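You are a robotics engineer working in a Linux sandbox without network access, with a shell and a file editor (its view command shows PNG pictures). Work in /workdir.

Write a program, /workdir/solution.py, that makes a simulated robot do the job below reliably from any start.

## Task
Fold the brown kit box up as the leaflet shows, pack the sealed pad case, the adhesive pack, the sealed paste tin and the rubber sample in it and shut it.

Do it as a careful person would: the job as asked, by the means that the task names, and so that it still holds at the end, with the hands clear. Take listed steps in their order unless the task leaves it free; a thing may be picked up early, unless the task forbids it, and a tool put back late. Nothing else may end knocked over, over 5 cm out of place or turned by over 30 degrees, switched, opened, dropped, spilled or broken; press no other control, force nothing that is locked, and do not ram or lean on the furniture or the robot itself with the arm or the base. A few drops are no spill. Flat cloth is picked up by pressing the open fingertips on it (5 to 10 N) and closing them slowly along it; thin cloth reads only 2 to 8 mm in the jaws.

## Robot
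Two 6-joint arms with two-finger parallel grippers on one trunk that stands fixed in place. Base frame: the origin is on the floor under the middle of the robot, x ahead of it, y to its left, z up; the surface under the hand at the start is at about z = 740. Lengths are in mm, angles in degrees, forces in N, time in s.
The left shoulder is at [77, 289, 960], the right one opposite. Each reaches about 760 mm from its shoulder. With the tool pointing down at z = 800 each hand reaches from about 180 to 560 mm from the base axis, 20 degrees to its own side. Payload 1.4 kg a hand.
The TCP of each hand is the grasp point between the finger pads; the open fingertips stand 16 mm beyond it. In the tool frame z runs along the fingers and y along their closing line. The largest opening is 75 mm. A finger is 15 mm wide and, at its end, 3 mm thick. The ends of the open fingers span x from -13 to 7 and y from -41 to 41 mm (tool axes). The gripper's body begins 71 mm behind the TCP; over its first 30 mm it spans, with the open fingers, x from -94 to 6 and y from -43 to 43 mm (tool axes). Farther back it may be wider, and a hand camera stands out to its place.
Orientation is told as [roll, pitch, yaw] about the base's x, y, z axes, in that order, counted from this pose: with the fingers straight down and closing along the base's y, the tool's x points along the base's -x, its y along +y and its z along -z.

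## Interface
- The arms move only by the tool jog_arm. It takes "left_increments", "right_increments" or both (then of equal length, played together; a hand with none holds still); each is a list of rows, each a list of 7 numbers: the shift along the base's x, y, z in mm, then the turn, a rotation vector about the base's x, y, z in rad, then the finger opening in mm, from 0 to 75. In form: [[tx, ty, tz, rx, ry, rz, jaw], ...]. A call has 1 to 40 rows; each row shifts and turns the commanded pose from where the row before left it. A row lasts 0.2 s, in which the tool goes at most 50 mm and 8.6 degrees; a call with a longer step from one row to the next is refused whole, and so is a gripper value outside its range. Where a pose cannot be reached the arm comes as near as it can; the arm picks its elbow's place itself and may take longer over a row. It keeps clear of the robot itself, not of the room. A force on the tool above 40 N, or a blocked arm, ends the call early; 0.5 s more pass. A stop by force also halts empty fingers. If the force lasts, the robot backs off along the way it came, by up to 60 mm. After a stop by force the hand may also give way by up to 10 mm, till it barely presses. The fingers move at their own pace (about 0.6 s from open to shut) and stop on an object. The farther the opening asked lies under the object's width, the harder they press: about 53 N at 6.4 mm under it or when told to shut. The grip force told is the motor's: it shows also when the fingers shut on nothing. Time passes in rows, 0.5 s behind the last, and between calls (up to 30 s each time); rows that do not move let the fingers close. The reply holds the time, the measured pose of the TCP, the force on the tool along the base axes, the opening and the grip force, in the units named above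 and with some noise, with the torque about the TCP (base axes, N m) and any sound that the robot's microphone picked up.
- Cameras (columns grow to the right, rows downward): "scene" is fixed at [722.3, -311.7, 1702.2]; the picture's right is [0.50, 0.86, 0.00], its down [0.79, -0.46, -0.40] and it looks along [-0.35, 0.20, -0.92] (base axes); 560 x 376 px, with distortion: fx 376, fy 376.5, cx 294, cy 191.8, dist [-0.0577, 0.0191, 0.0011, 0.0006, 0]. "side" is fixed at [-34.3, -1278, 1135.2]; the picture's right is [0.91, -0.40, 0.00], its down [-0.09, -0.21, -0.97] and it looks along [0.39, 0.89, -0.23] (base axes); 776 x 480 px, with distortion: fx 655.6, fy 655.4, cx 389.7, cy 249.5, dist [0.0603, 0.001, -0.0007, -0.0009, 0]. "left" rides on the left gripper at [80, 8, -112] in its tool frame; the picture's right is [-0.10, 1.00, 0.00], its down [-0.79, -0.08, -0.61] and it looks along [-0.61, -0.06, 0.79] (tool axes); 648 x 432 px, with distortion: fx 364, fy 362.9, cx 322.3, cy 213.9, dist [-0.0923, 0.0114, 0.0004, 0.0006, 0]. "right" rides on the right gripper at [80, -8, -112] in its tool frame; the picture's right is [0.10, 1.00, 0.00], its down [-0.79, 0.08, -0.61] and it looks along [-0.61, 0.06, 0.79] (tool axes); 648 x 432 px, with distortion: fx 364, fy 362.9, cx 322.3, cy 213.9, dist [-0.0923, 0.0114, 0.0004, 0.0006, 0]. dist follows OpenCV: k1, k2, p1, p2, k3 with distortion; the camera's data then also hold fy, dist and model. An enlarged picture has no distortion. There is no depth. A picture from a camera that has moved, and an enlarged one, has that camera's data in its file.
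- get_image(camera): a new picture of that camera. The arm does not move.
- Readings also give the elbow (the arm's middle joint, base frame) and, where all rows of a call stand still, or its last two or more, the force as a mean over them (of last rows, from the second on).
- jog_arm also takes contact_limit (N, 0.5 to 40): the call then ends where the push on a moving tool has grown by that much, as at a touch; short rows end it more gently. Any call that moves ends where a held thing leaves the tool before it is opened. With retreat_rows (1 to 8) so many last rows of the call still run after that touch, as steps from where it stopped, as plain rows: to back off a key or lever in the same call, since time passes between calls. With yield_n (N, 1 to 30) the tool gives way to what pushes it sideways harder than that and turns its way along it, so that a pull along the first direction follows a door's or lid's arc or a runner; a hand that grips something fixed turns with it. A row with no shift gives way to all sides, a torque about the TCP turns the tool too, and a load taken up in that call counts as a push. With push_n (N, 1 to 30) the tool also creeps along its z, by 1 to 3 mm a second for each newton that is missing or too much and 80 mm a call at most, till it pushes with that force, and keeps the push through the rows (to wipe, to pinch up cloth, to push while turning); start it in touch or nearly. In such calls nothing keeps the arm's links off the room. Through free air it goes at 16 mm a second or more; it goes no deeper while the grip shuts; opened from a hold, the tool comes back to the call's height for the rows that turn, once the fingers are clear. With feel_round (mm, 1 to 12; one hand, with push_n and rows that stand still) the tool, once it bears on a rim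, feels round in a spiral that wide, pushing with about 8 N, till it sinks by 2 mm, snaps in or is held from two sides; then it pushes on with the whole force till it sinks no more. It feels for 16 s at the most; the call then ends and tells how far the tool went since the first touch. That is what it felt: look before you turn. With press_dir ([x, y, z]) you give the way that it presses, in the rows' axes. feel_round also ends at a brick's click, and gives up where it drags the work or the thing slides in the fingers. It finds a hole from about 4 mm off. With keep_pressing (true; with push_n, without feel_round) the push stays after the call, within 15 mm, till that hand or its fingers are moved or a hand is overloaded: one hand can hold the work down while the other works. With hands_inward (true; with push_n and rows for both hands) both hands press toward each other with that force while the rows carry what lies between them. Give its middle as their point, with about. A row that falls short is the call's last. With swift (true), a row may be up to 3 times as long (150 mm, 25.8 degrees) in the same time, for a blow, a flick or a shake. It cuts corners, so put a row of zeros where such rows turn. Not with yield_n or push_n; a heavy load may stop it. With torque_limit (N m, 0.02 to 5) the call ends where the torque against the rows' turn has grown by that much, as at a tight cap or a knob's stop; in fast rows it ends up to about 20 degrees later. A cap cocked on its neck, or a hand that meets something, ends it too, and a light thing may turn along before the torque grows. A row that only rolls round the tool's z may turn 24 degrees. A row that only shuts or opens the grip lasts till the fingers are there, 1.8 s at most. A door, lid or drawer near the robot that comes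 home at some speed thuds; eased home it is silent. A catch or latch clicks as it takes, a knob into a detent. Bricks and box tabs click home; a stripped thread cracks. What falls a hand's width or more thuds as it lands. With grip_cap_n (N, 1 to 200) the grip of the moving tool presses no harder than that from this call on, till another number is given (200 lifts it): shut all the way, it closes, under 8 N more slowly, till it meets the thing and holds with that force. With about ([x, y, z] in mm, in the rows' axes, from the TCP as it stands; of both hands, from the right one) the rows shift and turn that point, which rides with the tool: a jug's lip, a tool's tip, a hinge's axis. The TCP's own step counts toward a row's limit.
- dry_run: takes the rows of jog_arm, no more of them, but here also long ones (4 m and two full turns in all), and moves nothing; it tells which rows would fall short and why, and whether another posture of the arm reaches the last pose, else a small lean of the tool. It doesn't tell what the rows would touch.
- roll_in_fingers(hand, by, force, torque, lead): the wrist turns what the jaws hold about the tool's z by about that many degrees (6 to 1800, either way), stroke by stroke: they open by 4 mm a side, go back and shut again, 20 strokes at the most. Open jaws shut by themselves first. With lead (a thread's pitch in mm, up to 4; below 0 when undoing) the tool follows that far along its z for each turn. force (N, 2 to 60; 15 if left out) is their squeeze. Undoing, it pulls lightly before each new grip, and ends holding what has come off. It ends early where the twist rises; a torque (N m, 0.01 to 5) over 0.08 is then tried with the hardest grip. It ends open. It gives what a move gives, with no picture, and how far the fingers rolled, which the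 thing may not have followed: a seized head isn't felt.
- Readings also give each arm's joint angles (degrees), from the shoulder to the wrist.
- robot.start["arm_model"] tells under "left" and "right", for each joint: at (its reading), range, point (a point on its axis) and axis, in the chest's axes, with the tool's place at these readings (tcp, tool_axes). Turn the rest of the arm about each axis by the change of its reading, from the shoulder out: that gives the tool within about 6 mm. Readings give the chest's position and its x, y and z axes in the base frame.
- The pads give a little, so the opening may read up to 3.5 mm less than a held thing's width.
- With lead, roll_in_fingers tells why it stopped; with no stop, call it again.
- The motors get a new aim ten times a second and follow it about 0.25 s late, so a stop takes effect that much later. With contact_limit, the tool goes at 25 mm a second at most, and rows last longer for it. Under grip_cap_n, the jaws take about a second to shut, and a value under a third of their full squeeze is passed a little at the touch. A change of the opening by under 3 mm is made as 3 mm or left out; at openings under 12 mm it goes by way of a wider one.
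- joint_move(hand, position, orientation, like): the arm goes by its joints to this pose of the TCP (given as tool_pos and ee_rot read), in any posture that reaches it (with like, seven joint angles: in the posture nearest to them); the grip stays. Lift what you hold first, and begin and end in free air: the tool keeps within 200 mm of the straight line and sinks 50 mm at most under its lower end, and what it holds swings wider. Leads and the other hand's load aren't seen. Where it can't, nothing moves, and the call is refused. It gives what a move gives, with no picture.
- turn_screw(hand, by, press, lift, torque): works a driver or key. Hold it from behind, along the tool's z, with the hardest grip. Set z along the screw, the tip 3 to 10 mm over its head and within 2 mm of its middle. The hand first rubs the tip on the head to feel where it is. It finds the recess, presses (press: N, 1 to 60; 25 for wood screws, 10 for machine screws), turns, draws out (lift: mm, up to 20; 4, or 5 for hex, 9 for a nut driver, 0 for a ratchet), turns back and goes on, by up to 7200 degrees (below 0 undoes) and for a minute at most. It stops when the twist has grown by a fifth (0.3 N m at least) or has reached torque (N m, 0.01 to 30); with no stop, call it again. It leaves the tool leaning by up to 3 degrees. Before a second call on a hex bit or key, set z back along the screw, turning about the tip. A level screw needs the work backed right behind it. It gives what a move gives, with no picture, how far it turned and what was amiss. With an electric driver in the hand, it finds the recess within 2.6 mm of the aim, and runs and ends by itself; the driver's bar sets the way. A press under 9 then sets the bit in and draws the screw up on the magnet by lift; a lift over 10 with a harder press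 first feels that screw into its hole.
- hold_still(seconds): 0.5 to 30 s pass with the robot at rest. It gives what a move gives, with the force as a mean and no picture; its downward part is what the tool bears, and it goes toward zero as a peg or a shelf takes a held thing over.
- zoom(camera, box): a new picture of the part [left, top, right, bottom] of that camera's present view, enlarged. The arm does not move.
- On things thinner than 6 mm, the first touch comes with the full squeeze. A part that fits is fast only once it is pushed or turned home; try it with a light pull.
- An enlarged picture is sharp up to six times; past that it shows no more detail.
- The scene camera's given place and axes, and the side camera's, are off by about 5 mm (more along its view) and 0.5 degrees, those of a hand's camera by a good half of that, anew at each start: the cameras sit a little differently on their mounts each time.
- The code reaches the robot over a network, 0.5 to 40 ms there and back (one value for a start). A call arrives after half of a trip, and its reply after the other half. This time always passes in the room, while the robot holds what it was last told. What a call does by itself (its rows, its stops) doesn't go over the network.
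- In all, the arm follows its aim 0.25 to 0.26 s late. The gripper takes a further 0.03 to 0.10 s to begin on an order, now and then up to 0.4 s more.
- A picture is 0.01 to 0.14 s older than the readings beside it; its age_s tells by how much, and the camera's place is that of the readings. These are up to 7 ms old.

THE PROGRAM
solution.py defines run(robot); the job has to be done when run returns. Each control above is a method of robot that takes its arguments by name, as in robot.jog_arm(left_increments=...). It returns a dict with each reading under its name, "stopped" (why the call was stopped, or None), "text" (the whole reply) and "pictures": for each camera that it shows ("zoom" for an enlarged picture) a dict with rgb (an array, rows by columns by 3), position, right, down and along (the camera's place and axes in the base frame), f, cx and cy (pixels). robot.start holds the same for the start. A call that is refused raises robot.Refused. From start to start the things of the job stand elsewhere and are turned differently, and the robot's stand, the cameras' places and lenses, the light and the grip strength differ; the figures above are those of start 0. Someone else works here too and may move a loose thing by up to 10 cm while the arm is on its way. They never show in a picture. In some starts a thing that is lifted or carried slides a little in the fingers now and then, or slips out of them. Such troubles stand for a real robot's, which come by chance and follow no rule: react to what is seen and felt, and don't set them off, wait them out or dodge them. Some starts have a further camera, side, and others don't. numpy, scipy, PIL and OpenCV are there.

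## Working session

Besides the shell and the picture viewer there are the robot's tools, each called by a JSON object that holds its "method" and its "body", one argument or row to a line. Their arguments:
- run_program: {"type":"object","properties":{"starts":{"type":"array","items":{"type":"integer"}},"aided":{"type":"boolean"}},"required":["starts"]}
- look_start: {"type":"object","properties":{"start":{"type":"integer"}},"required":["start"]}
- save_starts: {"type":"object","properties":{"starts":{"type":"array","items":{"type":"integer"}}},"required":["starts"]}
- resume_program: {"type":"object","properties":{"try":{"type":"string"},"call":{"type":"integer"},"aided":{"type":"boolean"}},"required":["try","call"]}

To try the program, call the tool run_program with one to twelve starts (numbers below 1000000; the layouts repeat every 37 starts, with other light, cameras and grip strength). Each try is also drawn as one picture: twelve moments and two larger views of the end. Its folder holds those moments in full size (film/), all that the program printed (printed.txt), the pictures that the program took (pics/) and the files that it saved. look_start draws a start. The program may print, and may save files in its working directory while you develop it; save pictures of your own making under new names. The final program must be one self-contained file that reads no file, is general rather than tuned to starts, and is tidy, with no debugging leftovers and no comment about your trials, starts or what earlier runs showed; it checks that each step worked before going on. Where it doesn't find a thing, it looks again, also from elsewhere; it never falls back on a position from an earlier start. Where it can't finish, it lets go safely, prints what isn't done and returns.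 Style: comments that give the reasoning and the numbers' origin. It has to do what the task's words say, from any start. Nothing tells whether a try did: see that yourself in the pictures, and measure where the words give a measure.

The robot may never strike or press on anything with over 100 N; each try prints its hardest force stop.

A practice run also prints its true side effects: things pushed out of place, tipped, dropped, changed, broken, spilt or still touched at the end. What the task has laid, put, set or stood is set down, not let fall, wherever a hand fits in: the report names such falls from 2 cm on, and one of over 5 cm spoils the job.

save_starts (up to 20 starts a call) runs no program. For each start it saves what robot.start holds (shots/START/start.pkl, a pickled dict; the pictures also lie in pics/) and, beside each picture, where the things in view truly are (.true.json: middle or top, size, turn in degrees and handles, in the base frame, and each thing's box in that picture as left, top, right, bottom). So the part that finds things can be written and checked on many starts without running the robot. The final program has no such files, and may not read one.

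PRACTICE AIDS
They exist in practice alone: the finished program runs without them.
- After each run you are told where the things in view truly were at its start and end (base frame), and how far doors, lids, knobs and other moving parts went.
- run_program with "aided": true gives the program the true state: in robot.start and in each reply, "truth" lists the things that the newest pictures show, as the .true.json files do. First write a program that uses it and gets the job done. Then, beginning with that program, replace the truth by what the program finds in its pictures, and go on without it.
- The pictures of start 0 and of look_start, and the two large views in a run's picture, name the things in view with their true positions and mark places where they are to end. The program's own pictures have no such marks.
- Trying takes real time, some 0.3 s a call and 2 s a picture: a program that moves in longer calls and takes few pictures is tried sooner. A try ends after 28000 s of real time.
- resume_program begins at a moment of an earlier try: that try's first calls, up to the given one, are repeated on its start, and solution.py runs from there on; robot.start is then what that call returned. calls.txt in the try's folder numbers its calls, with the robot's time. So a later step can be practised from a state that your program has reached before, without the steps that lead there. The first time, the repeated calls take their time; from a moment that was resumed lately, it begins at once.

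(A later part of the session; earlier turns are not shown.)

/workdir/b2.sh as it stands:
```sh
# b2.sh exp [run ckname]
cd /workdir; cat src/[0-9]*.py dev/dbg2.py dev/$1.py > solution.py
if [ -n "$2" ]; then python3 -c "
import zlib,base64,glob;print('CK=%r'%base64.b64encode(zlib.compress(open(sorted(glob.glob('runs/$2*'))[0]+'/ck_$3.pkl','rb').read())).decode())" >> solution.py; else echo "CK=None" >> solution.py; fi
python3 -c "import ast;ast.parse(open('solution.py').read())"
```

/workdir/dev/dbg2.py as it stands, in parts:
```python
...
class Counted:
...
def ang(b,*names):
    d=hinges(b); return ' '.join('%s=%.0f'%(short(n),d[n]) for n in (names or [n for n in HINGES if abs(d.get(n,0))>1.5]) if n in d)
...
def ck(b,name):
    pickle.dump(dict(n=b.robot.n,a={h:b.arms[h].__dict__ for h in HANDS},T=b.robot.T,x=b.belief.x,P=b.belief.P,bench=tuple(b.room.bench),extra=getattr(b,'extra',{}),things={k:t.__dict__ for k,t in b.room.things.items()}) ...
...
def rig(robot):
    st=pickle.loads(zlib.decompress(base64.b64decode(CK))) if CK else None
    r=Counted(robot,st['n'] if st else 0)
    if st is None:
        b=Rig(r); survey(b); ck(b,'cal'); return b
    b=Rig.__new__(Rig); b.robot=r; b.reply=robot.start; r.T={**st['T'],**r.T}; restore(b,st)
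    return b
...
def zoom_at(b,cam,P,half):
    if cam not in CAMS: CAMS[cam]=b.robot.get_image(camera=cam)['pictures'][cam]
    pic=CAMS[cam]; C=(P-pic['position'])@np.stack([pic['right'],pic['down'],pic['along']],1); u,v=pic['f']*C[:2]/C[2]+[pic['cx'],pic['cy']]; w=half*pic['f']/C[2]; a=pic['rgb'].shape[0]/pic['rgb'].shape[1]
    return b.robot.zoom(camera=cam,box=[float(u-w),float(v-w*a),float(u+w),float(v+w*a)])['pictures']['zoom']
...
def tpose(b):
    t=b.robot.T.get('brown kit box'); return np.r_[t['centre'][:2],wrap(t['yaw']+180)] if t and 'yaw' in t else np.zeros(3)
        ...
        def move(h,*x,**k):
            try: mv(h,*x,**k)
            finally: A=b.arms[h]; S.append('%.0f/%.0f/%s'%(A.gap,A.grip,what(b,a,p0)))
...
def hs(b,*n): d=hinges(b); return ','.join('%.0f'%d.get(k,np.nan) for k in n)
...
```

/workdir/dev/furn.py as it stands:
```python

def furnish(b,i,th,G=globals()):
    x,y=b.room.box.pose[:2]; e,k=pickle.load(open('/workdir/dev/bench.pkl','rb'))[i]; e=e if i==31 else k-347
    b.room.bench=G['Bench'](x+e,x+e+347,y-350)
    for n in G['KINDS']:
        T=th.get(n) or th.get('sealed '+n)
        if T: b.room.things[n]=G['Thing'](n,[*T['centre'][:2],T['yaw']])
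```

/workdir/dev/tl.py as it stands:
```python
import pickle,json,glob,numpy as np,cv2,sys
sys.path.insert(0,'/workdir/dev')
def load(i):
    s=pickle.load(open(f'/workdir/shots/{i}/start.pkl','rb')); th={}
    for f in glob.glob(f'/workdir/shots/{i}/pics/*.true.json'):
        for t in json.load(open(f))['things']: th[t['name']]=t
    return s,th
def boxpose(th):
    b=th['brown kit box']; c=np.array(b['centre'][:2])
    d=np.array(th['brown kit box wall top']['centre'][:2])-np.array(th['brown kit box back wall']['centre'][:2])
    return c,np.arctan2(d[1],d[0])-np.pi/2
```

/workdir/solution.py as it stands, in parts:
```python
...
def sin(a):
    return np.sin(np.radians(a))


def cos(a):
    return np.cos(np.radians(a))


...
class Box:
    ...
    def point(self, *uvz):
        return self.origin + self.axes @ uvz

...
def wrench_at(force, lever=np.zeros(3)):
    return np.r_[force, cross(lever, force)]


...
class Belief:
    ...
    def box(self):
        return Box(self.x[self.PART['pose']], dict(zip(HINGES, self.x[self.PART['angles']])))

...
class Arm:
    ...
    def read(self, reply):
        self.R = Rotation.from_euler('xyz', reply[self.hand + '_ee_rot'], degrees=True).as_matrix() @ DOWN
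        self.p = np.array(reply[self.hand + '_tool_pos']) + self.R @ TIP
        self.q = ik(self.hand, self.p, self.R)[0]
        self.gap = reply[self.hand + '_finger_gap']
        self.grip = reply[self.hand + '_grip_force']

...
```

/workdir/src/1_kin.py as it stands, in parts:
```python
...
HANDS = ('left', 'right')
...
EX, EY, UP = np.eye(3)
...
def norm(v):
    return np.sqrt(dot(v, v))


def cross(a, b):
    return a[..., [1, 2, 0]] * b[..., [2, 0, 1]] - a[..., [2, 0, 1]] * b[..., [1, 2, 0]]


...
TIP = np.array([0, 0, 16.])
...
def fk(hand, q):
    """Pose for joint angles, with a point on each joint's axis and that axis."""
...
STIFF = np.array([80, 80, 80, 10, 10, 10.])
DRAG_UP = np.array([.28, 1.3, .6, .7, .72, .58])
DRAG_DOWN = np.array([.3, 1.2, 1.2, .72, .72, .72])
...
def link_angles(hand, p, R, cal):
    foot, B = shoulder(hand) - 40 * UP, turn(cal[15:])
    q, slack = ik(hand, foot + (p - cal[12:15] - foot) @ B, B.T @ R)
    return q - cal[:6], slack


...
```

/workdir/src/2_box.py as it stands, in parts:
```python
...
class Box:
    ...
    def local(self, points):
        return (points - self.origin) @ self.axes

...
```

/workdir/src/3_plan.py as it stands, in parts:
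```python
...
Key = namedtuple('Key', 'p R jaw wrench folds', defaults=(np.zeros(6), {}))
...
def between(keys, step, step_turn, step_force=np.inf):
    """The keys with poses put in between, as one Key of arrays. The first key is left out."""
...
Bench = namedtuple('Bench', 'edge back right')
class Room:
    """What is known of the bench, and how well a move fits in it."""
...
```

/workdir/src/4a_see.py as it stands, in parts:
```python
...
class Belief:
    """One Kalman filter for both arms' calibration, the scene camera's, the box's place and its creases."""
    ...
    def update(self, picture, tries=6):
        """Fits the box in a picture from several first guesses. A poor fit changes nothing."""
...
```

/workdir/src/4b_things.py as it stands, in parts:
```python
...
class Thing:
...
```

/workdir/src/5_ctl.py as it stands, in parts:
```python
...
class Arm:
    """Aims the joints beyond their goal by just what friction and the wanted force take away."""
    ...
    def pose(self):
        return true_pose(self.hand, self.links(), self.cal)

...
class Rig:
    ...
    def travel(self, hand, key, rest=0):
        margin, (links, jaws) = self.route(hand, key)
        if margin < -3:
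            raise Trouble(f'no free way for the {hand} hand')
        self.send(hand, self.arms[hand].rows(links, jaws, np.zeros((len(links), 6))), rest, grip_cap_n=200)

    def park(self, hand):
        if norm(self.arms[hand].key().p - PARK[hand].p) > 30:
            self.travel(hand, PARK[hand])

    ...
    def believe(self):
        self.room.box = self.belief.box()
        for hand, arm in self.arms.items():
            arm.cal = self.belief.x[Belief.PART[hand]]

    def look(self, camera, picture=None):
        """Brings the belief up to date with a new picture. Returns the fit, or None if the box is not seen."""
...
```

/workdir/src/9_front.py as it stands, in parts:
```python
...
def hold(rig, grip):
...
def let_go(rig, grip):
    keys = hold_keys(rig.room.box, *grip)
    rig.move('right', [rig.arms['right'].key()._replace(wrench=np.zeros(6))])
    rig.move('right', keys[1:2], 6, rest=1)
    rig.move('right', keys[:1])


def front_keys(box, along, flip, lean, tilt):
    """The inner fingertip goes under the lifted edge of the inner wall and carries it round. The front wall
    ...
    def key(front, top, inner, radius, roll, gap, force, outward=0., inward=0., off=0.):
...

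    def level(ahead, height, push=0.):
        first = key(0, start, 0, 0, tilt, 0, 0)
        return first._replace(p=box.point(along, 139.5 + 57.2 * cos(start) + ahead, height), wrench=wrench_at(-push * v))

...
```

{"method": "resume_program", "body": {
  "try": "062_start33",
  "call": 215,
  "aided": true
}}

```text
start 33: the program ran to its end; ended at 436 s after 33 calls; force stops 0; side effects: none; picture: runs/064_start33/film.png
truly, at the start (base frame, mm): brown kit box middle [395.0, -208.0, 741.0], turned 160.0 degrees; sealed pad case middle [507.0, 35.0, 749.0], turned 76.0 degrees; brown kit box inside top [395.0, -210.0, 743.0], turned 160.0 degrees; adhesive pack middle [636.0, 83.0, 750.0], turned -141.0 degrees; sealed paste tin middle [348.0, 70.0, 749.0], turned -6.0 degrees; rubber sample middle [280.0, 130.0, 749.0], turned 110.0 degrees; brown kit box right side middle [284.0, -168.0, 741.0], turned to -0.0 degrees (shut 90.0, open 0.0); brown kit box front wall middle [434.0, -102.0, 741.0], turned to -0.0 degrees (shut 90.0, open 0.0); brown kit box right front ear middle [323.0, -62.0, 741.0], turned to -0.0 degrees (shut 90.0, open 0.0); brown kit box wall top middle [445.0, -74.0, 741.0], turned to -0.0 degrees (shut 90.0, open 0.0); brown kit box back wall middle [357.0, -315.0, 741.0], turned to -0.0 degrees (shut 90.0, open 0.0); brown kit box inner wall middle [455.0, -46.0, 741.0], turned to -0.0 degrees (shut 90.0, open 0.0); brown kit box right back ear middle [246.0, -273.0, 741.0], turned to 0.0 degrees (shut 90.0, open 0.0); brown kit box left side middle [506.0, -249.0, 741.0], turned to 0.0 degrees (shut 90.0, open 0.0); brown kit box left front ear middle [545.0, -143.0, 741.0], turned to -0.0 degrees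 (shut 90.0, open 0.0); brown kit box left back ear middle [468.0, -354.0, 741.0], turned to 0.0 degrees (shut 90.0, open 0.0)
truly, at the end (base frame, mm): brown kit box middle [372.0, -219.0, 741.0], turned 173.0 degrees; sealed pad case middle [507.0, 35.0, 749.0], turned 76.0 degrees; brown kit box inside top [372.0, -221.0, 743.0], turned 173.0 degrees; adhesive pack middle [636.0, 83.0, 750.0], turned -141.0 degrees; sealed paste tin middle [348.0, 70.0, 749.0], turned -6.0 degrees; rubber sample middle [280.0, 130.0, 749.0], turned 110.0 degrees; brown kit box left side middle [466.0, -231.0, 768.0], turned to 82.2 degrees (shut 90.0, open 0.0); brown kit box left front ear middle [449.0, -141.0, 772.0], turned to 81.5 degrees (shut 90.0, open 0.0); brown kit box left back ear middle [427.0, -315.0, 772.0], turned to 79.8 degrees (shut 90.0, open 0.0); brown kit box front wall middle [385.0, -113.0, 758.0], turned to 37.9 degrees (shut 90.0, open 0.0); brown kit box inner wall middle [389.0, -82.0, 805.0], turned to 1.4 degrees (shut 90.0, open 0.0); brown kit box wall top middle [388.0, -91.0, 777.0], turned to 33.0 degrees (shut 90.0, open 0.0); brown kit box back wall middle [358.0, -332.0, 741.0], turned to -0.0 degrees (shut 90.0, open 0.0); brown kit box right front ear middle [315.0, -125.0, 774.0], turned to 84.4 degrees (shut 90.0, open 0.0); box leaflet middle [697.0, -220.0, 873.0], turned -90.0 degrees; brown kit box right back ear middle [291.0, -302.0, 773.0], turned to 72.9 degrees (shut 90.0, open 0.0)
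truly, parts that move: brown kit box right side turns from 90 (shut) to 0 (open) degrees: -0 at the start, -0 to 80.6 on the way, 78 at the end; brown kit box front wall turns from 90 (shut) to 0 (open) degrees: -0 at the start, -0 to 81.2 on the way, 37.9 at the end; brown kit box right front ear turns from 90 (shut) to 0 (open) degrees: -0 at the start, -0 to 87.2 on the way, 84.4 at the end; brown kit box wall top turns from 90 (shut) to 0 (open) degrees: -0 at the start, -0 to 67 on the way, 33 at the end; brown kit box back wall turns from 90 (shut) to 0 (open) degrees: -0 at the start, -0.1 to 0.6 on the way, -0 at the end; brown kit box inner wall turns from 90 (shut) to 0 (open) degrees: -0 at the start, -2.7 to 8.9 on the way, 1.4 at the end; brown kit box right back ear turns from 90 (shut) to 0 (open) degrees: 0 at the start, 0 to 72.9 on the way, 72.9 at the end; brown kit box left side turns from 90 (shut) to 0 (open) degrees: 0 at the start, 0 to 89.1 on the way, 82.2 at the end
(-30, 1, -15, 42) ('far', 0, 1, 0)
True
4 12,30,6,80,89,80,75 A [-25. 167.  44.] err [ 5. -8. 10.] g0/40 [ 0. -4.  1.]
5 22,39,9,80,87,80,76 A [-29. 151.  64.] err [ 1. -3. -2.] g12/0 [ 0. -4.  1.]
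6 17,44,5,80,87,80,77 A [-30. 119.  88.] err [ 0. -1. -1.] g46/1 [ 0. -5.  1.]
7 19,53,6,80,87,80,77 A [-25.  86.  79.] err [  3.  18. -13.] g64/2 [ 0. -5.  1.]
8 21,37,2,80,88,80,77 A [-38.  78.  40.] err [ -9.  32. -34.] g50/2 [ -1. -11.   3.]
9 17,38,4,80,87,78,77 A [-46.  86.  22.] err [-17.  29. -40.] g36/1 [ -1. -12.   3.]
10 18,41,4,80,87,78,77 A [-53.  98.  11.] err [-23.  30. -45.] g22/2 [ -2. -12.   3.]
11 16,58,6,80,87,78,78 A [-54. 104.   9.] err [-25.  37. -43.] g23/12 [ -2. -11.   3.]
12 29,67,3,80,86,78,79 A [-53.  97.  16.] err [-24.  27. -27.] g21/22 [ -2. -12.   2.]
13 36,62,1,80,87,78,81 A [-52.  99.  23.] err [-22.  24. -14.] g15/29 [ -2. -12.   2.]
14 55,45,-2,79,87,80,85 A [-52.  95.  35.] err [-22.  15.  -1.] g7/53 [ -2. -12.   2.]
15 81,11,-3,78,87,87,89 A [-50.  77.  45.] err [-20.  -5.   9.] g3/53 [ -2. -12.   2.]
16 58,30,-0,78,87,84,86 A [-34.  63.  45.] err [-4.  0.  8.] g40/0 [ -2. -12.   2.]
17 54,35,1,78,87,84,85 A [-32.  65.  91.] err [-2.  2. -6.] g40/0 [ -2. -11.   2.]
front=38 top=33 near=78 nfe=84 nbe=73 far=82 ffe=82 fbe=80
CK front 247
```

```bash
cd /workdir; python3 - <<'E'
from dev.ed import *
cut('src/9_front.py',"    def level(","    shut =","""    def level(out, height, push=0.):
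        return key(0, start, 0, 0, tilt, 0, 0)._replace(p=box.point(along, 139.5 + out, height), wrench=wrench_at(-push * v))

    edge = 57.2 * cos(start)
    keys = [level(edge + 45, 65), level(edge + 8, 20), level(edge + 8 - 57.2 * sin(start) * sin(tilt) / cos(tilt), 3), level(17, 5, 2.5)]
    #                               front top inner radius roll gap force outward inward off
    keys += [key(*row) for row in ((8, 33, 3, 17, tilt, 0, 3.5, .5, .5, 4), (30, 30, 3, 17, tilt, 0, 4, .5, 0, 2),
                                   (55, 30, 3, 17, tilt, 15, 3.5, .5, 0, 2), (85, 30, 3, 17, tilt, 30, 3, 0, 0, 1),
                                   (89, 55, 6, 17, min(tilt, 35), 34, 7), (89, 80, 10, 17, 25, None, 12),
                                   (89, 92, 15, 17, 15, None, 16, 0, 3), (89, 92, 55, 17, 0, None, 15, 7, 15), (89, 90, 88, 20, 0, None, 14, 11, 17))]
""")
E
sh b2.sh y6 062 ears; python3 -c "import ast;ast.parse(open('solution.py').read())"
```

```text
(no output)
```

{"method": "resume_program", "body": {
  "try": "062_start33",
  "call": 215,
  "aided": true
}}

```text
start 33: the program ran to its end; ended at 407 s after 16 calls; force stops 1, the hardest at 40 N; side effects: none; picture: runs/065_start33/film.png
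truly, at the start (base frame, mm): brown kit box middle [395.0, -208.0, 741.0], turned 160.0 degrees; sealed pad case middle [507.0, 35.0, 749.0], turned 76.0 degrees; brown kit box inside top [395.0, -210.0, 743.0], turned 160.0 degrees; adhesive pack middle [636.0, 83.0, 750.0], turned -141.0 degrees; sealed paste tin middle [348.0, 70.0, 749.0], turned -6.0 degrees; rubber sample middle [280.0, 130.0, 749.0], turned 110.0 degrees; brown kit box right side middle [284.0, -168.0, 741.0], turned to -0.0 degrees (shut 90.0, open 0.0); brown kit box front wall middle [434.0, -102.0, 741.0], turned to -0.0 degrees (shut 90.0, open 0.0); brown kit box right front ear middle [323.0, -62.0, 741.0], turned to -0.0 degrees (shut 90.0, open 0.0); brown kit box wall top middle [445.0, -74.0, 741.0], turned to -0.0 degrees (shut 90.0, open 0.0); brown kit box back wall middle [357.0, -315.0, 741.0], turned to -0.0 degrees (shut 90.0, open 0.0); brown kit box inner wall middle [455.0, -46.0, 741.0], turned to -0.0 degrees (shut 90.0, open 0.0); brown kit box right back ear middle [246.0, -273.0, 741.0], turned to 0.0 degrees (shut 90.0, open 0.0); brown kit box left side middle [506.0, -249.0, 741.0], turned to 0.0 degrees (shut 90.0, open 0.0); brown kit box left front ear middle [545.0, -143.0, 741.0], turned to -0.0 degrees (shut 90.0, open 0.0); brown kit box left back ear middle [468.0, -354.0, 741.0], turned to 0.0 degrees (shut 90.0, open 0.0)
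truly, at the end (base frame, mm): brown kit box middle [377.0, -203.0, 741.0], turned 172.0 degrees; sealed pad case middle [507.0, 35.0, 749.0], turned 76.0 degrees; brown kit box inside top [377.0, -205.0, 743.0], turned 172.0 degrees; adhesive pack middle [636.0, 83.0, 750.0], turned -141.0 degrees; sealed paste tin middle [348.0, 70.0, 749.0], turned -6.0 degrees; rubber sample middle [280.0, 130.0, 749.0], turned 110.0 degrees; brown kit box left side middle [471.0, -216.0, 768.0], turned to 82.2 degrees (shut 90.0, open 0.0); brown kit box left front ear middle [456.0, -122.0, 772.0], turned to 74.5 degrees (shut 90.0, open 0.0); brown kit box left back ear middle [431.0, -300.0, 772.0], turned to 79.8 degrees (shut 90.0, open 0.0); box leaflet middle [697.0, -220.0, 873.0], turned -90.0 degrees; brown kit box front wall middle [393.0, -91.0, 742.0], turned to 0.8 degrees (shut 90.0, open 0.0); brown kit box back wall middle [362.0, -315.0, 742.0], turned to 0.0 degrees (shut 90.0, open 0.0); brown kit box wall top middle [397.0, -62.0, 743.0], turned to 18.8 degrees (shut 90.0, open 0.0); brown kit box right front ear middle [323.0, -106.0, 772.0], turned to 79.5 degrees (shut 90.0, open 0.0); brown kit box inner wall middle [401.0, -34.0, 754.0], turned to 1.3 degrees (shut 90.0, open 0.0); brown kit box right back ear middle [297.0, -285.0, 772.0], turned to 72.9 degrees (shut 90.0, open 0.0)
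truly, parts that move: brown kit box right side turns from 90 (shut) to 0 (open) degrees: -0 at the start, -0 to 80.6 on the way, 80.4 at the end; brown kit box front wall turns from 90 (shut) to 0 (open) degrees: -0 at the start, -0 to 1.4 on the way, 0.8 at the end; brown kit box right front ear turns from 90 (shut) to 0 (open) degrees: -0 at the start, -0 to 79.5 on the way, 79.5 at the end; brown kit box wall top turns from 90 (shut) to 0 (open) degrees: -0 at the start, -0 to 22.5 on the way, 18.8 at the end; brown kit box back wall turns from 90 (shut) to 0 (open) degrees: -0 at the start, -0.1 to 0.3 on the way, 0 at the end; brown kit box inner wall turns from 90 (shut) to 0 (open) degrees: -0 at the start, -0.1 to 2.6 on the way, 1.3 at the end; brown kit box right back ear turns from 90 (shut) to 0 (open) degrees: 0 at the start, 0 to 72.9 on the way, 72.9 at the end; brown kit box left side turns from 90 (shut) to 0 (open) degrees: 0 at the start, 0 to 87.5 on the way, 82.2 at the end
(-30, 1, -15, 42) ('far', 0, 1, 0)
True
left hand: stopped in row 5 (left hand): the force on the tool passed its limit at 40 N (the readings are from after the stop); the commanded pose is now the measured one
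top=19 near=80 nfe=80 nbe=73 far=82 ffe=74 fbe=80
CK front 229
```

```bash
cd /workdir; tail -16 runs/065_start33/calls.txt | cut -c1-260; ls runs/065_start33 runs/065_start33/film
```

```text
216 386.3 s jog_arm
217 386.3 s get_image
218 387.9 s jog_arm
219 389.9 s jog_arm
220 391.2 s jog_arm
221 394.1 s jog_arm
222 394.1 s get_image
223 397.2 s jog_arm
224 398.7 s jog_arm
225 400.2 s jog_arm
226 401.5 s jog_arm
227 402.6 s jog_arm
228 404.0 s jog_arm
229 407.1 s jog_arm
230 407.1 s get_image
231 407.1 s zoom
runs/065_start33:
calls.txt
ck_front.pkl
film
film.png
pics
printed.txt
solution.py

runs/065_start33/film:
00_383s.png
01_383s.png
02_404s.png
03_404s.png
04_404s.png
05_404s.png
06_407s.png
07_407s.png
08_407s.png
09_407s.png
10_407s.png
11_407s.png
```

View /workdir/runs/065_start33/film.png

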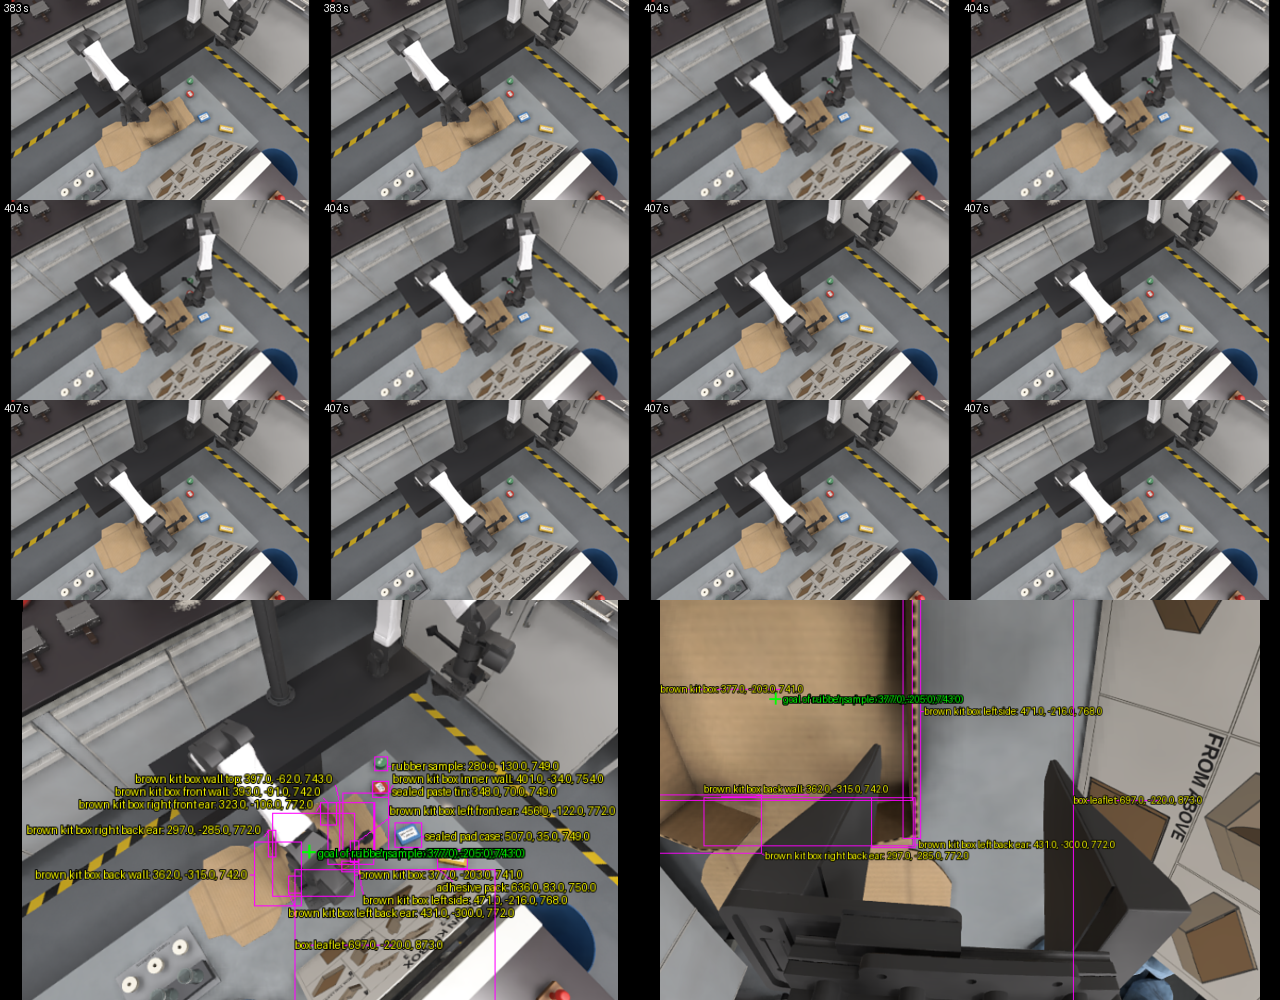

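```bash
cd /workdir; cat src/1_kin.py; cat dev/off.py | head -40
```

```text
"""Folds the kit box, packs the four things in it and shuts it.

Lengths are in mm, angles in degrees, forces in N, moments in N mm.
"""
from collections import namedtuple
from copy import deepcopy
from itertools import product

import cv2
import numpy as np
from scipy.optimize import least_squares
from scipy.spatial.transform import Rotation

HANDS = ('left', 'right')
SIDE = {'left': 1, 'right': -1}
OTHER = {'left': 'right', 'right': 'left'}
TABLE = 740.
EX, EY, UP = np.eye(3)


class Trouble(Exception):
    """A step that cannot be done or did not work."""


# ---------------------------------------------------------------- geometry

def sin(a):
    return np.sin(np.radians(a))


def cos(a):
    return np.cos(np.radians(a))


def atan(y, x):
    return np.degrees(np.arctan2(y, x))


def wrap(a):
    return (a + 180) % 360 - 180


def dot(a, b):
    return np.einsum('...i,...i->...', a, b)


def norm(v):
    return np.sqrt(dot(v, v))


def cross(a, b):
    return a[..., [1, 2, 0]] * b[..., [2, 0, 1]] - a[..., [2, 0, 1]] * b[..., [1, 2, 0]]


def turn(vector):
    """Rotation matrix of a rotation vector given in degrees."""
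    return Rotation.from_rotvec(vector, degrees=True).as_matrix()


def turn_of(R):
    return Rotation.from_matrix(R).as_rotvec(degrees=True)


DOWN = np.diag([-1., 1., -1.])    # tool axes at roll = pitch = yaw = 0


def tool(yaw, tilt=0., toward=0.):
    """Tool axes with the fingers leaning by `tilt` so that they point toward that azimuth."""
    return turn(tilt * np.array([sin(toward), -cos(toward), 0])) @ turn(yaw * UP) @ DOWN


# ---------------------------------------------------------------- the arms
# Link sizes follow from robot.start["arm_model"]. All poses below are those of the point
# between the fingertips, 16 mm beyond the TCP.

TIP = np.array([0, 0, 16.])
WRIST = np.array([-44, 0, -182.4])
UPPER, FORE, LINK, CRANK = 264., 252.2, 74., 13.77
Q_LOW = np.array([-148, -88, CRANK + 4, -88, -88, -118])
Q_HIGH = np.array([148, 118, 175, 88, 88, 118])


def shoulder(hand):
    return np.array([60, 300. * SIDE[hand], 960])


def ik(hand, p, R):
    """Joint angles for poses, and how much reach is left."""
    w = p + R @ WRIST - shoulder(hand)
    az = atan(w[..., 1], w[..., 0])
    e = np.stack([cos(az), sin(az), 0 * az], -1)
    z = R[..., 2]
    pitch = atan(dot(z, e), z[..., 2]) % 360
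    r, h = dot(w, e) - 20 - LINK * sin(pitch), w[..., 2] - LINK * cos(pitch)
    bend = np.degrees(np.arccos(np.clip((r * r + h * h - UPPER ** 2 - FORE ** 2) / (2 * UPPER * FORE), -1, 1)))
    j2 = atan(r, h) - atan(FORE * sin(bend), UPPER + FORE * cos(bend))
    j5 = np.degrees(np.arcsin(np.clip(dot(z, cross(UP, e)), -1, 1)))
    x0 = e * cos(pitch)[..., None] - UP * sin(pitch)[..., None]
    j6 = atan(dot(R[..., 0], cross(z, x0)), dot(R[..., 0], x0))
    q = np.stack([-SIDE[hand] * az, j2, bend + CRANK, pitch - j2 - bend - CRANK, j5, j6], -1)
    return q, UPPER + FORE - np.hypot(r, h)


def fk(hand, q):
    """Pose for joint angles, with a point on each joint's axis and that axis."""
    j1, j2, j3, j4, j5, j6 = np.moveaxis(np.asarray(q)[..., None], -2, 0)
    e = cos(j1) * EX - SIDE[hand] * sin(j1) * EY
    n = cross(UP, e)

    def along(a):
        return e * sin(a) + UP * cos(a)

    base = shoulder(hand) + 0 * e
    elbow = base + 20 * e + UPPER * along(j2)
    fourth = elbow + FORE * along(j2 + j3 - CRANK)
    wrist = fourth + LINK * along(j2 + j3 + j4)
    z = along(j2 + j3 + j4) * cos(j5) + n * sin(j5)
    x0 = along(j2 + j3 + j4 + 90)
    x = x0 * cos(j6) + cross(z, x0) * sin(j6)
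    R = np.stack([x, cross(z, x), z], -1)
    points = np.stack([base, base + 20 * e, elbow, fourth, wrist, wrist], -2)
    axes = np.stack([0 * e - SIDE[hand] * UP, n, n, n, -x0, z], -2)
    return wrist - R @ WRIST, R, points, axes


# The joints are springs with dry friction and some play (N m/rad and degrees, from comparing
# commands, readings and pictures).
STIFF = np.array([80, 80, 80, 10, 10, 10.])
DRAG_UP = np.array([.28, 1.3, .6, .7, .72, .58])
DRAG_DOWN = np.array([.3, 1.2, 1.2, .72, .72, .72])
LASH = np.array([.17, .09, .04, .07, .1, .12])
SAG = np.array([0, .04, .07, .1, .1, 0])        # degrees per N m of gravity
DROOP = np.array([0, 0, 0, .1, .1, .4])         # play that gravity takes up
MASS = np.array([0, 1.2, 1., .45, .4, .65])

# What differs from start to start, with its spread: the joints' zeros (6), the camera's place and
# turn on its mount (3 + 3), the arm's place and turn on the trunk (3 + 3).
CAL_SPREAD = np.r_[.6, .6, .6, 3.5, 3.5, 3.5, 3, 3, 3, .3, .3, .3, 14, 8, 8, .7, 1, .3]


def sag(hand, q):
    """How far gravity bends the links past the motors' readings."""
    p, R, P, A = fk(hand, q)
    centres = np.concatenate([P[..., :1, :], (P[..., 1:4, :] + P[..., 2:5, :]) / 2,
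                              (P[..., 4, :] + 20 * R[..., 2])[..., None, :], (p + R @ [-40, 0, -96])[..., None, :]], -2)
    outboard = np.triu(np.ones((6, 6))) * MASS
    lever = outboard @ centres - outboard.sum(1)[:, None] * P
    torque = 9.81e-3 * (lever[..., 0] * A[..., 1] - lever[..., 1] * A[..., 0])
    return SAG * torque + DROOP * np.tanh(torque / .05)


def play(lag):
    return -LASH * np.clip(lag / [.25, 1, .6, .6, .6, .5], -1, 1)


def true_pose(hand, q, cal):
    p, R = fk(hand, q + cal[:6])[:2]
    foot, B = shoulder(hand) - 40 * UP, turn(cal[15:])
    return foot + (p - foot) @ B.T + cal[12:15], B @ R


def link_angles(hand, p, R, cal):
    foot, B = shoulder(hand) - 40 * UP, turn(cal[15:])
    q, slack = ik(hand, foot + (p - cal[12:15] - foot) @ B, B.T @ R)
    return q - cal[:6], slack


def give(hand, q, wrench):
    """How far past q the joints must be aimed for the tip to exert this force and moment."""
    p, _, P, A = fk(hand, q)
    moment = cross(p[..., None, :] - P, wrench[..., None, :3]) + wrench[..., None, 3:]
    return np.degrees(dot(A, moment) / 1000 / STIFF)
import sys,pickle,glob,json,time
for f in sorted(glob.glob('/workdir/src/[0-9]*.py')): exec(compile(open(f).read(),f,'exec'))
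np.set_printoptions(precision=1,suppress=True,linewidth=200)
exec(open('/workdir/dev/tl.py').read())
class FR:
    def __init__(s,st): s.start=st
def setpose(a,key):
    q=link_angles(a.hand,key.p,key.R,a.cal)[0]; a.q=a.goal=q; a.aim=q+give(a.hand,q,key.wrench); a.jaw=key.jaw; a.p,a.R=fk(a.hand,q)[:2]; a.sent=(a.p,a.R)
exec(open('/workdir/dev/furn.py').read())
def fake(i):
    s,th=load(i); c,y=boxpose(th); b=Rig(FR(s)); b.room.box=Box([*c,wrap(np.degrees(y))]); furnish(b,i,th)
    for h in HANDS: setpose(b.arms[h],PARK[h])
    return b
def overlay(bel,pic,fit=None):
    eye,axes=bel.camera(pic); e=visible_edges(bel.box(),eye); q=pic.pixels(e.point,eye,axes)
    im=((np.exp(pic.logs)-12)*(.6+.4*pic.free[...,None])).clip(0,255).astype(np.uint8)[...,::-1].copy()
    for (x,y),w,o in zip(q,e.wide,e.outline): cv2.circle(im,(int(x*8),int(y*8)),9,(0,0,255) if w else (255,0,255) if o else (255,80,0),-1,cv2.LINE_AA,3)
    return im
def sheet(ims,cols,w=480):
    ims=[cv2.resize(a,(w,w*2//3),interpolation=cv2.INTER_AREA) for a in ims]
    while len(ims)%cols: ims.append(ims[0]*0)
    cv2.imwrite('/tmp/m.png',np.vstack([np.hstack(ims[i:i+cols]) for i in range(0,len(ims),cols)]))
import zlib,os
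def looks(run):
    d=sorted(glob.glob(f'/workdir/runs/{run}*'))[0]; L=pickle.loads(zlib.decompress(open(d+'/looks.pkl','rb').read())); J=[]
    for f in sorted(glob.glob(d+'/pics/*.json'),key=lambda f:int(os.path.basename(f).split('_')[0])):
        if 'true' in f or 'zoom' in f: continue
        j=json.load(open(f)); J.append((f,j))
    out=[]; k=0
    for cam,links,free,x,P,x1,(pos,truth) in L:
        m=[i for i in range(len(J)) if J[i][0].endswith(cam+'.json') and norm(np.array(J[i][1]['position'])-pos)<.08]
        if not m or cam=='scene': out.append(None); continue
        i=next((i for i in m if i>k),m[-1]); k=i; f,j=J[i]
        def make(f=f,j=j,cam=cam,links=links,free=free,x=x,P=P):
            j=dict(j,rgb=cv2.imread(f[:-4]+'png')[...,::-1]); p=Picture(cam,j); p.links=links; p.free=np.unpackbits(free)[:p.free.size].reshape(p.free.shape).astype(np.float32)
            b=Belief(); b.x,b.P=x.copy(),P.astype(float); return p,b
        out.append((os.path.basename(f)[:-5],make,truth,x1))
    return [o for o in out if o]
```

```bash
cd /workdir; cat >> dev/off.py <<'E'
def ckload(run,name):
    st=pickle.load(open(sorted(glob.glob(f'/workdir/runs/{run}*'))[0]+f'/ck_{name}.pkl','rb')); b=Rig.__new__(Rig); b.arms={}
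    for h in HANDS: b.arms[h]=Arm.__new__(Arm); b.arms[h].__dict__.update(st['a'][h])
    b.room=Room(b.arms); b.belief=Belief(); b.belief.x,b.belief.P=st['x'],st['P']; b.room.bench=Bench(*st['bench']); b.believe()
    for k,d in st.get('things',{}).items(): b.room.things[k]=Thing.__new__(Thing); b.room.things[k].__dict__.update(d)
    return b
def JT(hand,q):
    p,R,P,A=fk(hand,q); return np.concatenate([cross(A,p-R@TIP-P)/1000,A],-1)
E
cat > /tmp/t.py <<'E'
exec(open('/workdir/dev/off.py').read())
b=ckload('062','ears'); keys=front_keys(b.room.box,-30,1,-15,42); A=b.arms['left']
fr=np.radians((DRAG_UP+DRAG_DOWN)/2)*STIFF; print(fr); q0=None
for k in keys:
    q=link_angles('left',k.p,k.R,A.cal)[0]; M=np.linalg.inv(JT('left',q))[:3]
    worst=max(norm(M@(fr*np.array(s))) for s in product((1,-1),repeat=6))
    print(q,'worst %.0f'%worst, '' if q0 is None else M@(fr*np.sign(q-q0)), '' if q0 is None else q-q0); q0=q
E
python3 /tmp/t.py
```

```text
[0.4 1.7 1.3 0.1 0.1 0.1]
[ 22.2  29.9 119.5   1.5 -34.6 -26.6] worst 12  
[ 27.7  38.9 118.8 -10.  -31.8 -32.4] worst 12 [ 8.2 -5.6 -5.9] [  5.6   9.   -0.7 -11.5   2.8  -5.8]
[ 30.2  42.7 117.5 -13.8 -30.5 -34.8] worst 12 [ 7.7 -5.9 -6.4] [ 2.5  3.8 -1.3 -3.8  1.3 -2.4]
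[ 34.   43.7 114.9 -14.  -28.3 -38.5] worst 12 [ 7.4 -6.5 -6.2] [ 3.8  1.  -2.6 -0.2  2.1 -3.7]
[ 33.5  40.7 115.3 -11.1 -28.6 -38. ] worst 12 [-7.7  6.6  5.7] [-0.5 -3.1  0.4  2.9 -0.3  0.5]
[ 35.3  37.1 113.5  -6.5 -27.6 -39.7] worst 12 [ 1.1 -2.   5.8] [ 1.8 -3.6 -1.8  4.6  1.  -1.6]
[ 37.7  36.  110.7  -3.6 -26.1 -41.9] worst 12 [ 0.9 -1.9  5.7] [ 2.5 -1.1 -2.8  2.9  1.4 -2.2]
[ 41.7  38.2 106.   -2.6 -23.7 -45.4] worst 13 [ 8.5 -8.6 -3.1] [ 4.   2.3 -4.8  1.   2.4 -3.5]
[ 45.   40.6  98.8   6.4 -17.2 -44.5] worst 13 [ 8.8 -9.4 -2.5] [ 3.3  2.4 -7.1  9.   6.5  0.9]
[ 48.4  44.2  88.5  19.6  -8.7 -43.4] worst 14 [  9.1 -11.   -1.6] [  3.5   3.6 -10.4  13.2   8.5   1.2]
[ 51.3  49.   76.9  33.   -0.7 -42.8] worst 16 [  9.7 -13.3  -0.8] [  2.8   4.8 -11.5  13.4   8.    0.6]
[ 55.   60.6  54.1  54.7  10.6 -43.3] worst 25 [ 12.7 -21.2   0.8] [  3.8  11.6 -22.8  21.7  11.3  -0.6]
[ 54.7  60.1  56.6  52.7  10.6 -43. ] worst 23 [-12.   20.   -0.3] [-0.3 -0.5  2.5 -2.1 -0.1  0.3]
[ 54.7  60.1  56.6  52.7  10.6 -43. ] worst 23 [0. 0. 0.] [0. 0. 0. 0. 0. 0.]
[ 54.7  60.1  56.6  52.7  10.6 -43. ] worst 23 [0. 0. 0.] [0. 0. 0. 0. 0. 0.]
[ 54.7  60.1  56.6  52.7  10.6 -43. ] worst 23 [0. 0. 0.] [0. 0. 0. 0. 0. 0.]
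[ 54.7  57.5  47.7  64.1  10.6 -43. ] worst 29 [ 3.6 -3.5  5.4] [-0.1 -2.5 -8.9 11.5 -0.   0.1]
```

```bash
cd /workdir; cat > dev/y7.py <<'E'
def run(robot):
    b=rig(robot)
    grip,pin=(-30, 1, -15, 42), ('far', 0, 1, 0)
    print(hold(b,pin)); b.travel('left',front_keys(b.room.box,*grip)[0],1); b.look('left')
    keys=front_keys(b.room.box,*grip); A=b.arms['left']; p0=tpose(b); ck(b,'held')
    P=between(keys[2:5],6,6); ks=keys[1:3]+[Key(*[x[i] for x in P[:4]]) for i in range(len(P.p))]
    for i,k in enumerate(ks):
        try: b.move('left',[k],6,rest=1)
        except Stopped as e: print(e); break
        p,R=A.pose(); print(i+1,hs(b,'front','top','inner'),b.room.box.local(p).round(),'err',(b.room.box.axes.T@(p-k.p)).round(),'F',b.reply['left_contact_force'],b.reply['left_ft_torque'],'lag',A.aim-A.q,'g%.0f'%A.grip,b.reply['right_contact_force'])
E
sh b2.sh y7 062 ears
```

```text
(no output)
```

{"method": "resume_program", "body": {
  "try": "062_start33",
  "call": 215,
  "aided": true
}}

```text
start 33: the program ran to its end; ended at 407 s after 17 calls; force stops 0; side effects: kit box left side is still touched; kit box inner is still touched; picture: runs/066_start33/film.png
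truly, at the start (base frame, mm): brown kit box middle [395.0, -208.0, 741.0], turned 160.0 degrees; sealed pad case middle [507.0, 35.0, 749.0], turned 76.0 degrees; brown kit box inside top [395.0, -210.0, 743.0], turned 160.0 degrees; adhesive pack middle [636.0, 83.0, 750.0], turned -141.0 degrees; sealed paste tin middle [348.0, 70.0, 749.0], turned -6.0 degrees; rubber sample middle [280.0, 130.0, 749.0], turned 110.0 degrees; brown kit box right side middle [284.0, -168.0, 741.0], turned to -0.0 degrees (shut 90.0, open 0.0); brown kit box front wall middle [434.0, -102.0, 741.0], turned to -0.0 degrees (shut 90.0, open 0.0); brown kit box right front ear middle [323.0, -62.0, 741.0], turned to -0.0 degrees (shut 90.0, open 0.0); brown kit box wall top middle [445.0, -74.0, 741.0], turned to -0.0 degrees (shut 90.0, open 0.0); brown kit box back wall middle [357.0, -315.0, 741.0], turned to -0.0 degrees (shut 90.0, open 0.0); brown kit box inner wall middle [455.0, -46.0, 741.0], turned to -0.0 degrees (shut 90.0, open 0.0); brown kit box right back ear middle [246.0, -273.0, 741.0], turned to 0.0 degrees (shut 90.0, open 0.0); brown kit box left side middle [506.0, -249.0, 741.0], turned to 0.0 degrees (shut 90.0, open 0.0); brown kit box left front ear middle [545.0, -143.0, 741.0], turned to -0.0 degrees (shut 90.0, open 0.0); brown kit box left back ear middle [468.0, -354.0, 741.0], turned to 0.0 degrees (shut 90.0, open 0.0)
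truly, at the end (base frame, mm): brown kit box middle [376.0, -208.0, 743.0], turned 173.0 degrees; sealed pad case middle [507.0, 35.0, 749.0], turned 76.0 degrees; brown kit box inside top [376.0, -210.0, 744.0], turned 173.0 degrees; adhesive pack middle [636.0, 83.0, 750.0], turned -141.0 degrees; sealed paste tin middle [348.0, 70.0, 749.0], turned -6.0 degrees; rubber sample middle [280.0, 130.0, 749.0], turned 110.0 degrees; brown kit box left side middle [468.0, -219.0, 768.0], turned to 88.7 degrees (shut 90.0, open 0.0); brown kit box inner wall middle [396.0, -49.0, 780.0], turned to 6.5 degrees (shut 90.0, open 0.0); brown kit box wall top middle [393.0, -68.0, 757.0], turned to 31.7 degrees (shut 90.0, open 0.0); brown kit box front wall middle [390.0, -96.0, 749.0], turned to 12.7 degrees (shut 90.0, open 0.0); brown kit box left back ear middle [429.0, -303.0, 769.0], turned to 79.8 degrees (shut 90.0, open 0.0); brown kit box right front ear middle [320.0, -112.0, 775.0], turned to 79.5 degrees (shut 90.0, open 0.0); brown kit box left front ear middle [451.0, -125.0, 769.0], turned to 74.5 degrees (shut 90.0, open 0.0); brown kit box back wall middle [363.0, -320.0, 743.0], turned to 0.3 degrees (shut 90.0, open 0.0); brown kit box right back ear middle [298.0, -291.0, 775.0], turned to 72.9 degrees (shut 90.0, open 0.0); brown kit box right side middle [281.0, -197.0, 771.0], turned to 80.4 degrees (shut 90.0, open 0.0)
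truly, parts that move: brown kit box right side turns from 90 (shut) to 0 (open) degrees: -0 at the start, -0 to 80.6 on the way, 80.4 at the end; brown kit box front wall turns from 90 (shut) to 0 (open) degrees: -0 at the start, -0 to 12.7 on the way, 12.7 at the end; brown kit box right front ear turns from 90 (shut) to 0 (open) degrees: -0 at the start, -0 to 79.5 on the way, 79.5 at the end; brown kit box wall top turns from 90 (shut) to 0 (open) degrees: -0 at the start, -0 to 31.7 on the way, 31.7 at the end; brown kit box back wall turns from 90 (shut) to 0 (open) degrees: -0 at the start, -0.1 to 0.3 on the way, 0.3 at the end; brown kit box inner wall turns from 90 (shut) to 0 (open) degrees: -0 at the start, -0.1 to 6.5 on the way, 6.5 at the end; brown kit box right back ear turns from 90 (shut) to 0 (open) degrees: 0 at the start, 0 to 72.9 on the way, 72.9 at the end; brown kit box left side turns from 90 (shut) to 0 (open) degrees: 0 at the start, 0 to 88.7 on the way, 88.7 at the end
True
CK held 222
1 0,18,0 [-30. 200.  20.] err [ 0. -1.  0.] F [-3.0, 2.2, 2.7] [0.0, 0.07, -0.08] lag [ 0.3  1.  -0.8 -0.9  1.2 -0.2] g41 [-4.1, 0.6, 10.6]
2 -0,16,-0 [-27. 189.   3.] err [3. 3. 0.] F [-2.3, 5.2, 3.6] [-0.06, 0.02, -0.1] lag [ 0.8  1.3 -0.8 -1.3  0.5 -0.5] g40 [-4.8, -0.5, 10.3]
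3 -0,16,-0 [-26. 188.   3.] err [ 4.  8. -1.] F [-4.6, 9.1, 4.4] [-0.09, -0.03, -0.13] lag [ 1.6  1.3 -1.1 -1.8  0.3 -0.9] g40 [-3.7, -0.2, 10.0]
4 -0,16,-0 [-26. 187.   3.] err [ 4. 13. -1.] F [-4.0, 11.5, 8.0] [-0.08, -0.01, -0.13] lag [ 2.4  1.4 -1.5 -2.3  0.4 -1.1] g40 [-3.7, -0.1, 10.6]
5 -0,19,1 [-26. 181.   2.] err [ 4. 13. -2.] F [-3.1, 9.3, 5.2] [-0.07, -0.04, -0.09] lag [ 2.4  1.3 -1.3 -3.2 -0.2 -1.3] g41 [-2.4, -1.6, 11.5]
6 -0,21,2 [-27. 174.   2.] err [ 3. 12. -2.] F [-3.6, 10.3, 4.3] [-0.08, -0.02, -0.11] lag [ 2.3  1.2 -1.3 -3.5 -0.4 -1.5] g41 [-3.4, -2.5, 10.4]
7 3,31,6 [-25. 157.   7.] err [5. 0. 2.] F [-1.1, 6.3, 3.2] [-0.03, 0.05, -0.06] lag [ 1.2  1.  -0.6 -2.5 -0.6 -1. ] g41 [-4.2, -3.9, 10.5]
8 8,30,6 [-24. 153.  14.] err [ 6. -4.  3.] F [3.2, -1.0, -4.4] [-0.05, -0.05, 0.06] lag [ 0.2 -2.2  0.8 -0.2 -1.2  0.3] g41 [-3.6, -2.5, 11.3]
9 12,30,6 [-24. 151.  24.] err [ 6. -8.  9.] F [3.4, -0.5, -4.2] [0.01, 0.0, 0.04] lag [ 0.  -1.9  0.7  0.1 -2.   0.4] g40 [-3.7, -3.0, 10.5]
10 13,32,6 [-24. 150.  33.] err [  6. -11.  12.] F [4.7, -1.6, -3.2] [0.01, -0.08, 0.06] lag [-0.1 -1.9  0.7 -0.3 -2.1  0.2] g41 [-3.8, -3.8, 10.2]
```

```bash
cd /workdir; python3 - <<'E'
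from dev.ed import *
cut('src/9_front.py',"    def level(","    #                               front","""    def level(out, height, push=0.):
        return key(0, start, 0, 0, tilt, 0, 0)._replace(p=box.point(along, 139.5 + out, height), wrench=wrench_at(push * (UP - v)))

    edge, low = 57.2 * cos(start), np.clip(57.2 * sin(start) - 9, 4, 9)
    keys = [level(edge + 45, 65), level(edge + 14, low + 2), level(edge - 4, low), level(20, 10, 2)]
""")
sub('src/9_front.py',"(8, 33, 3, 17, tilt, 0, 3.5, .5, .5, 4)","(12, 31, 5, 17, tilt, 0, 3, .5, .5, 2)")
E
cat > dev/y7.py <<'E'
def run(robot):
    b=rig(robot)
    grip,pin=(-30, 1, -15, 42), ('far', 0, 1, 0)
    keys=front_keys(b.room.box,*grip); A=b.arms['left']; p0=tpose(b)
    for i,k in enumerate(keys[1:]):
        try: b.move('left',[k],6,rest=1 if i<7 else 15 if i==9 else 3)
        except Stopped as e: print(e); break
        p,R=A.pose(); print(i+1,hs(b,'front','top','inner','near','far','near front ear','far front ear'),'A',b.room.box.local(p-R[:,1]*grip[1]*A.gap/2).round(),'err',(b.room.box.axes.T@(p-k.p)).round(),'g%.0f/%.0f'%(A.gap,A.grip),'F%.0f'%norm(np.array(b.reply['left_contact_force'])),(tpose(b)-p0))
    let_go(b,pin); b.park('left'); print(ang(b)); ck(b,'front'); zoom_at(b,'scene',b.room.box.point(0,50,30),150)
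E
sh b2.sh y7 066 held
```

```text
(no output)
```

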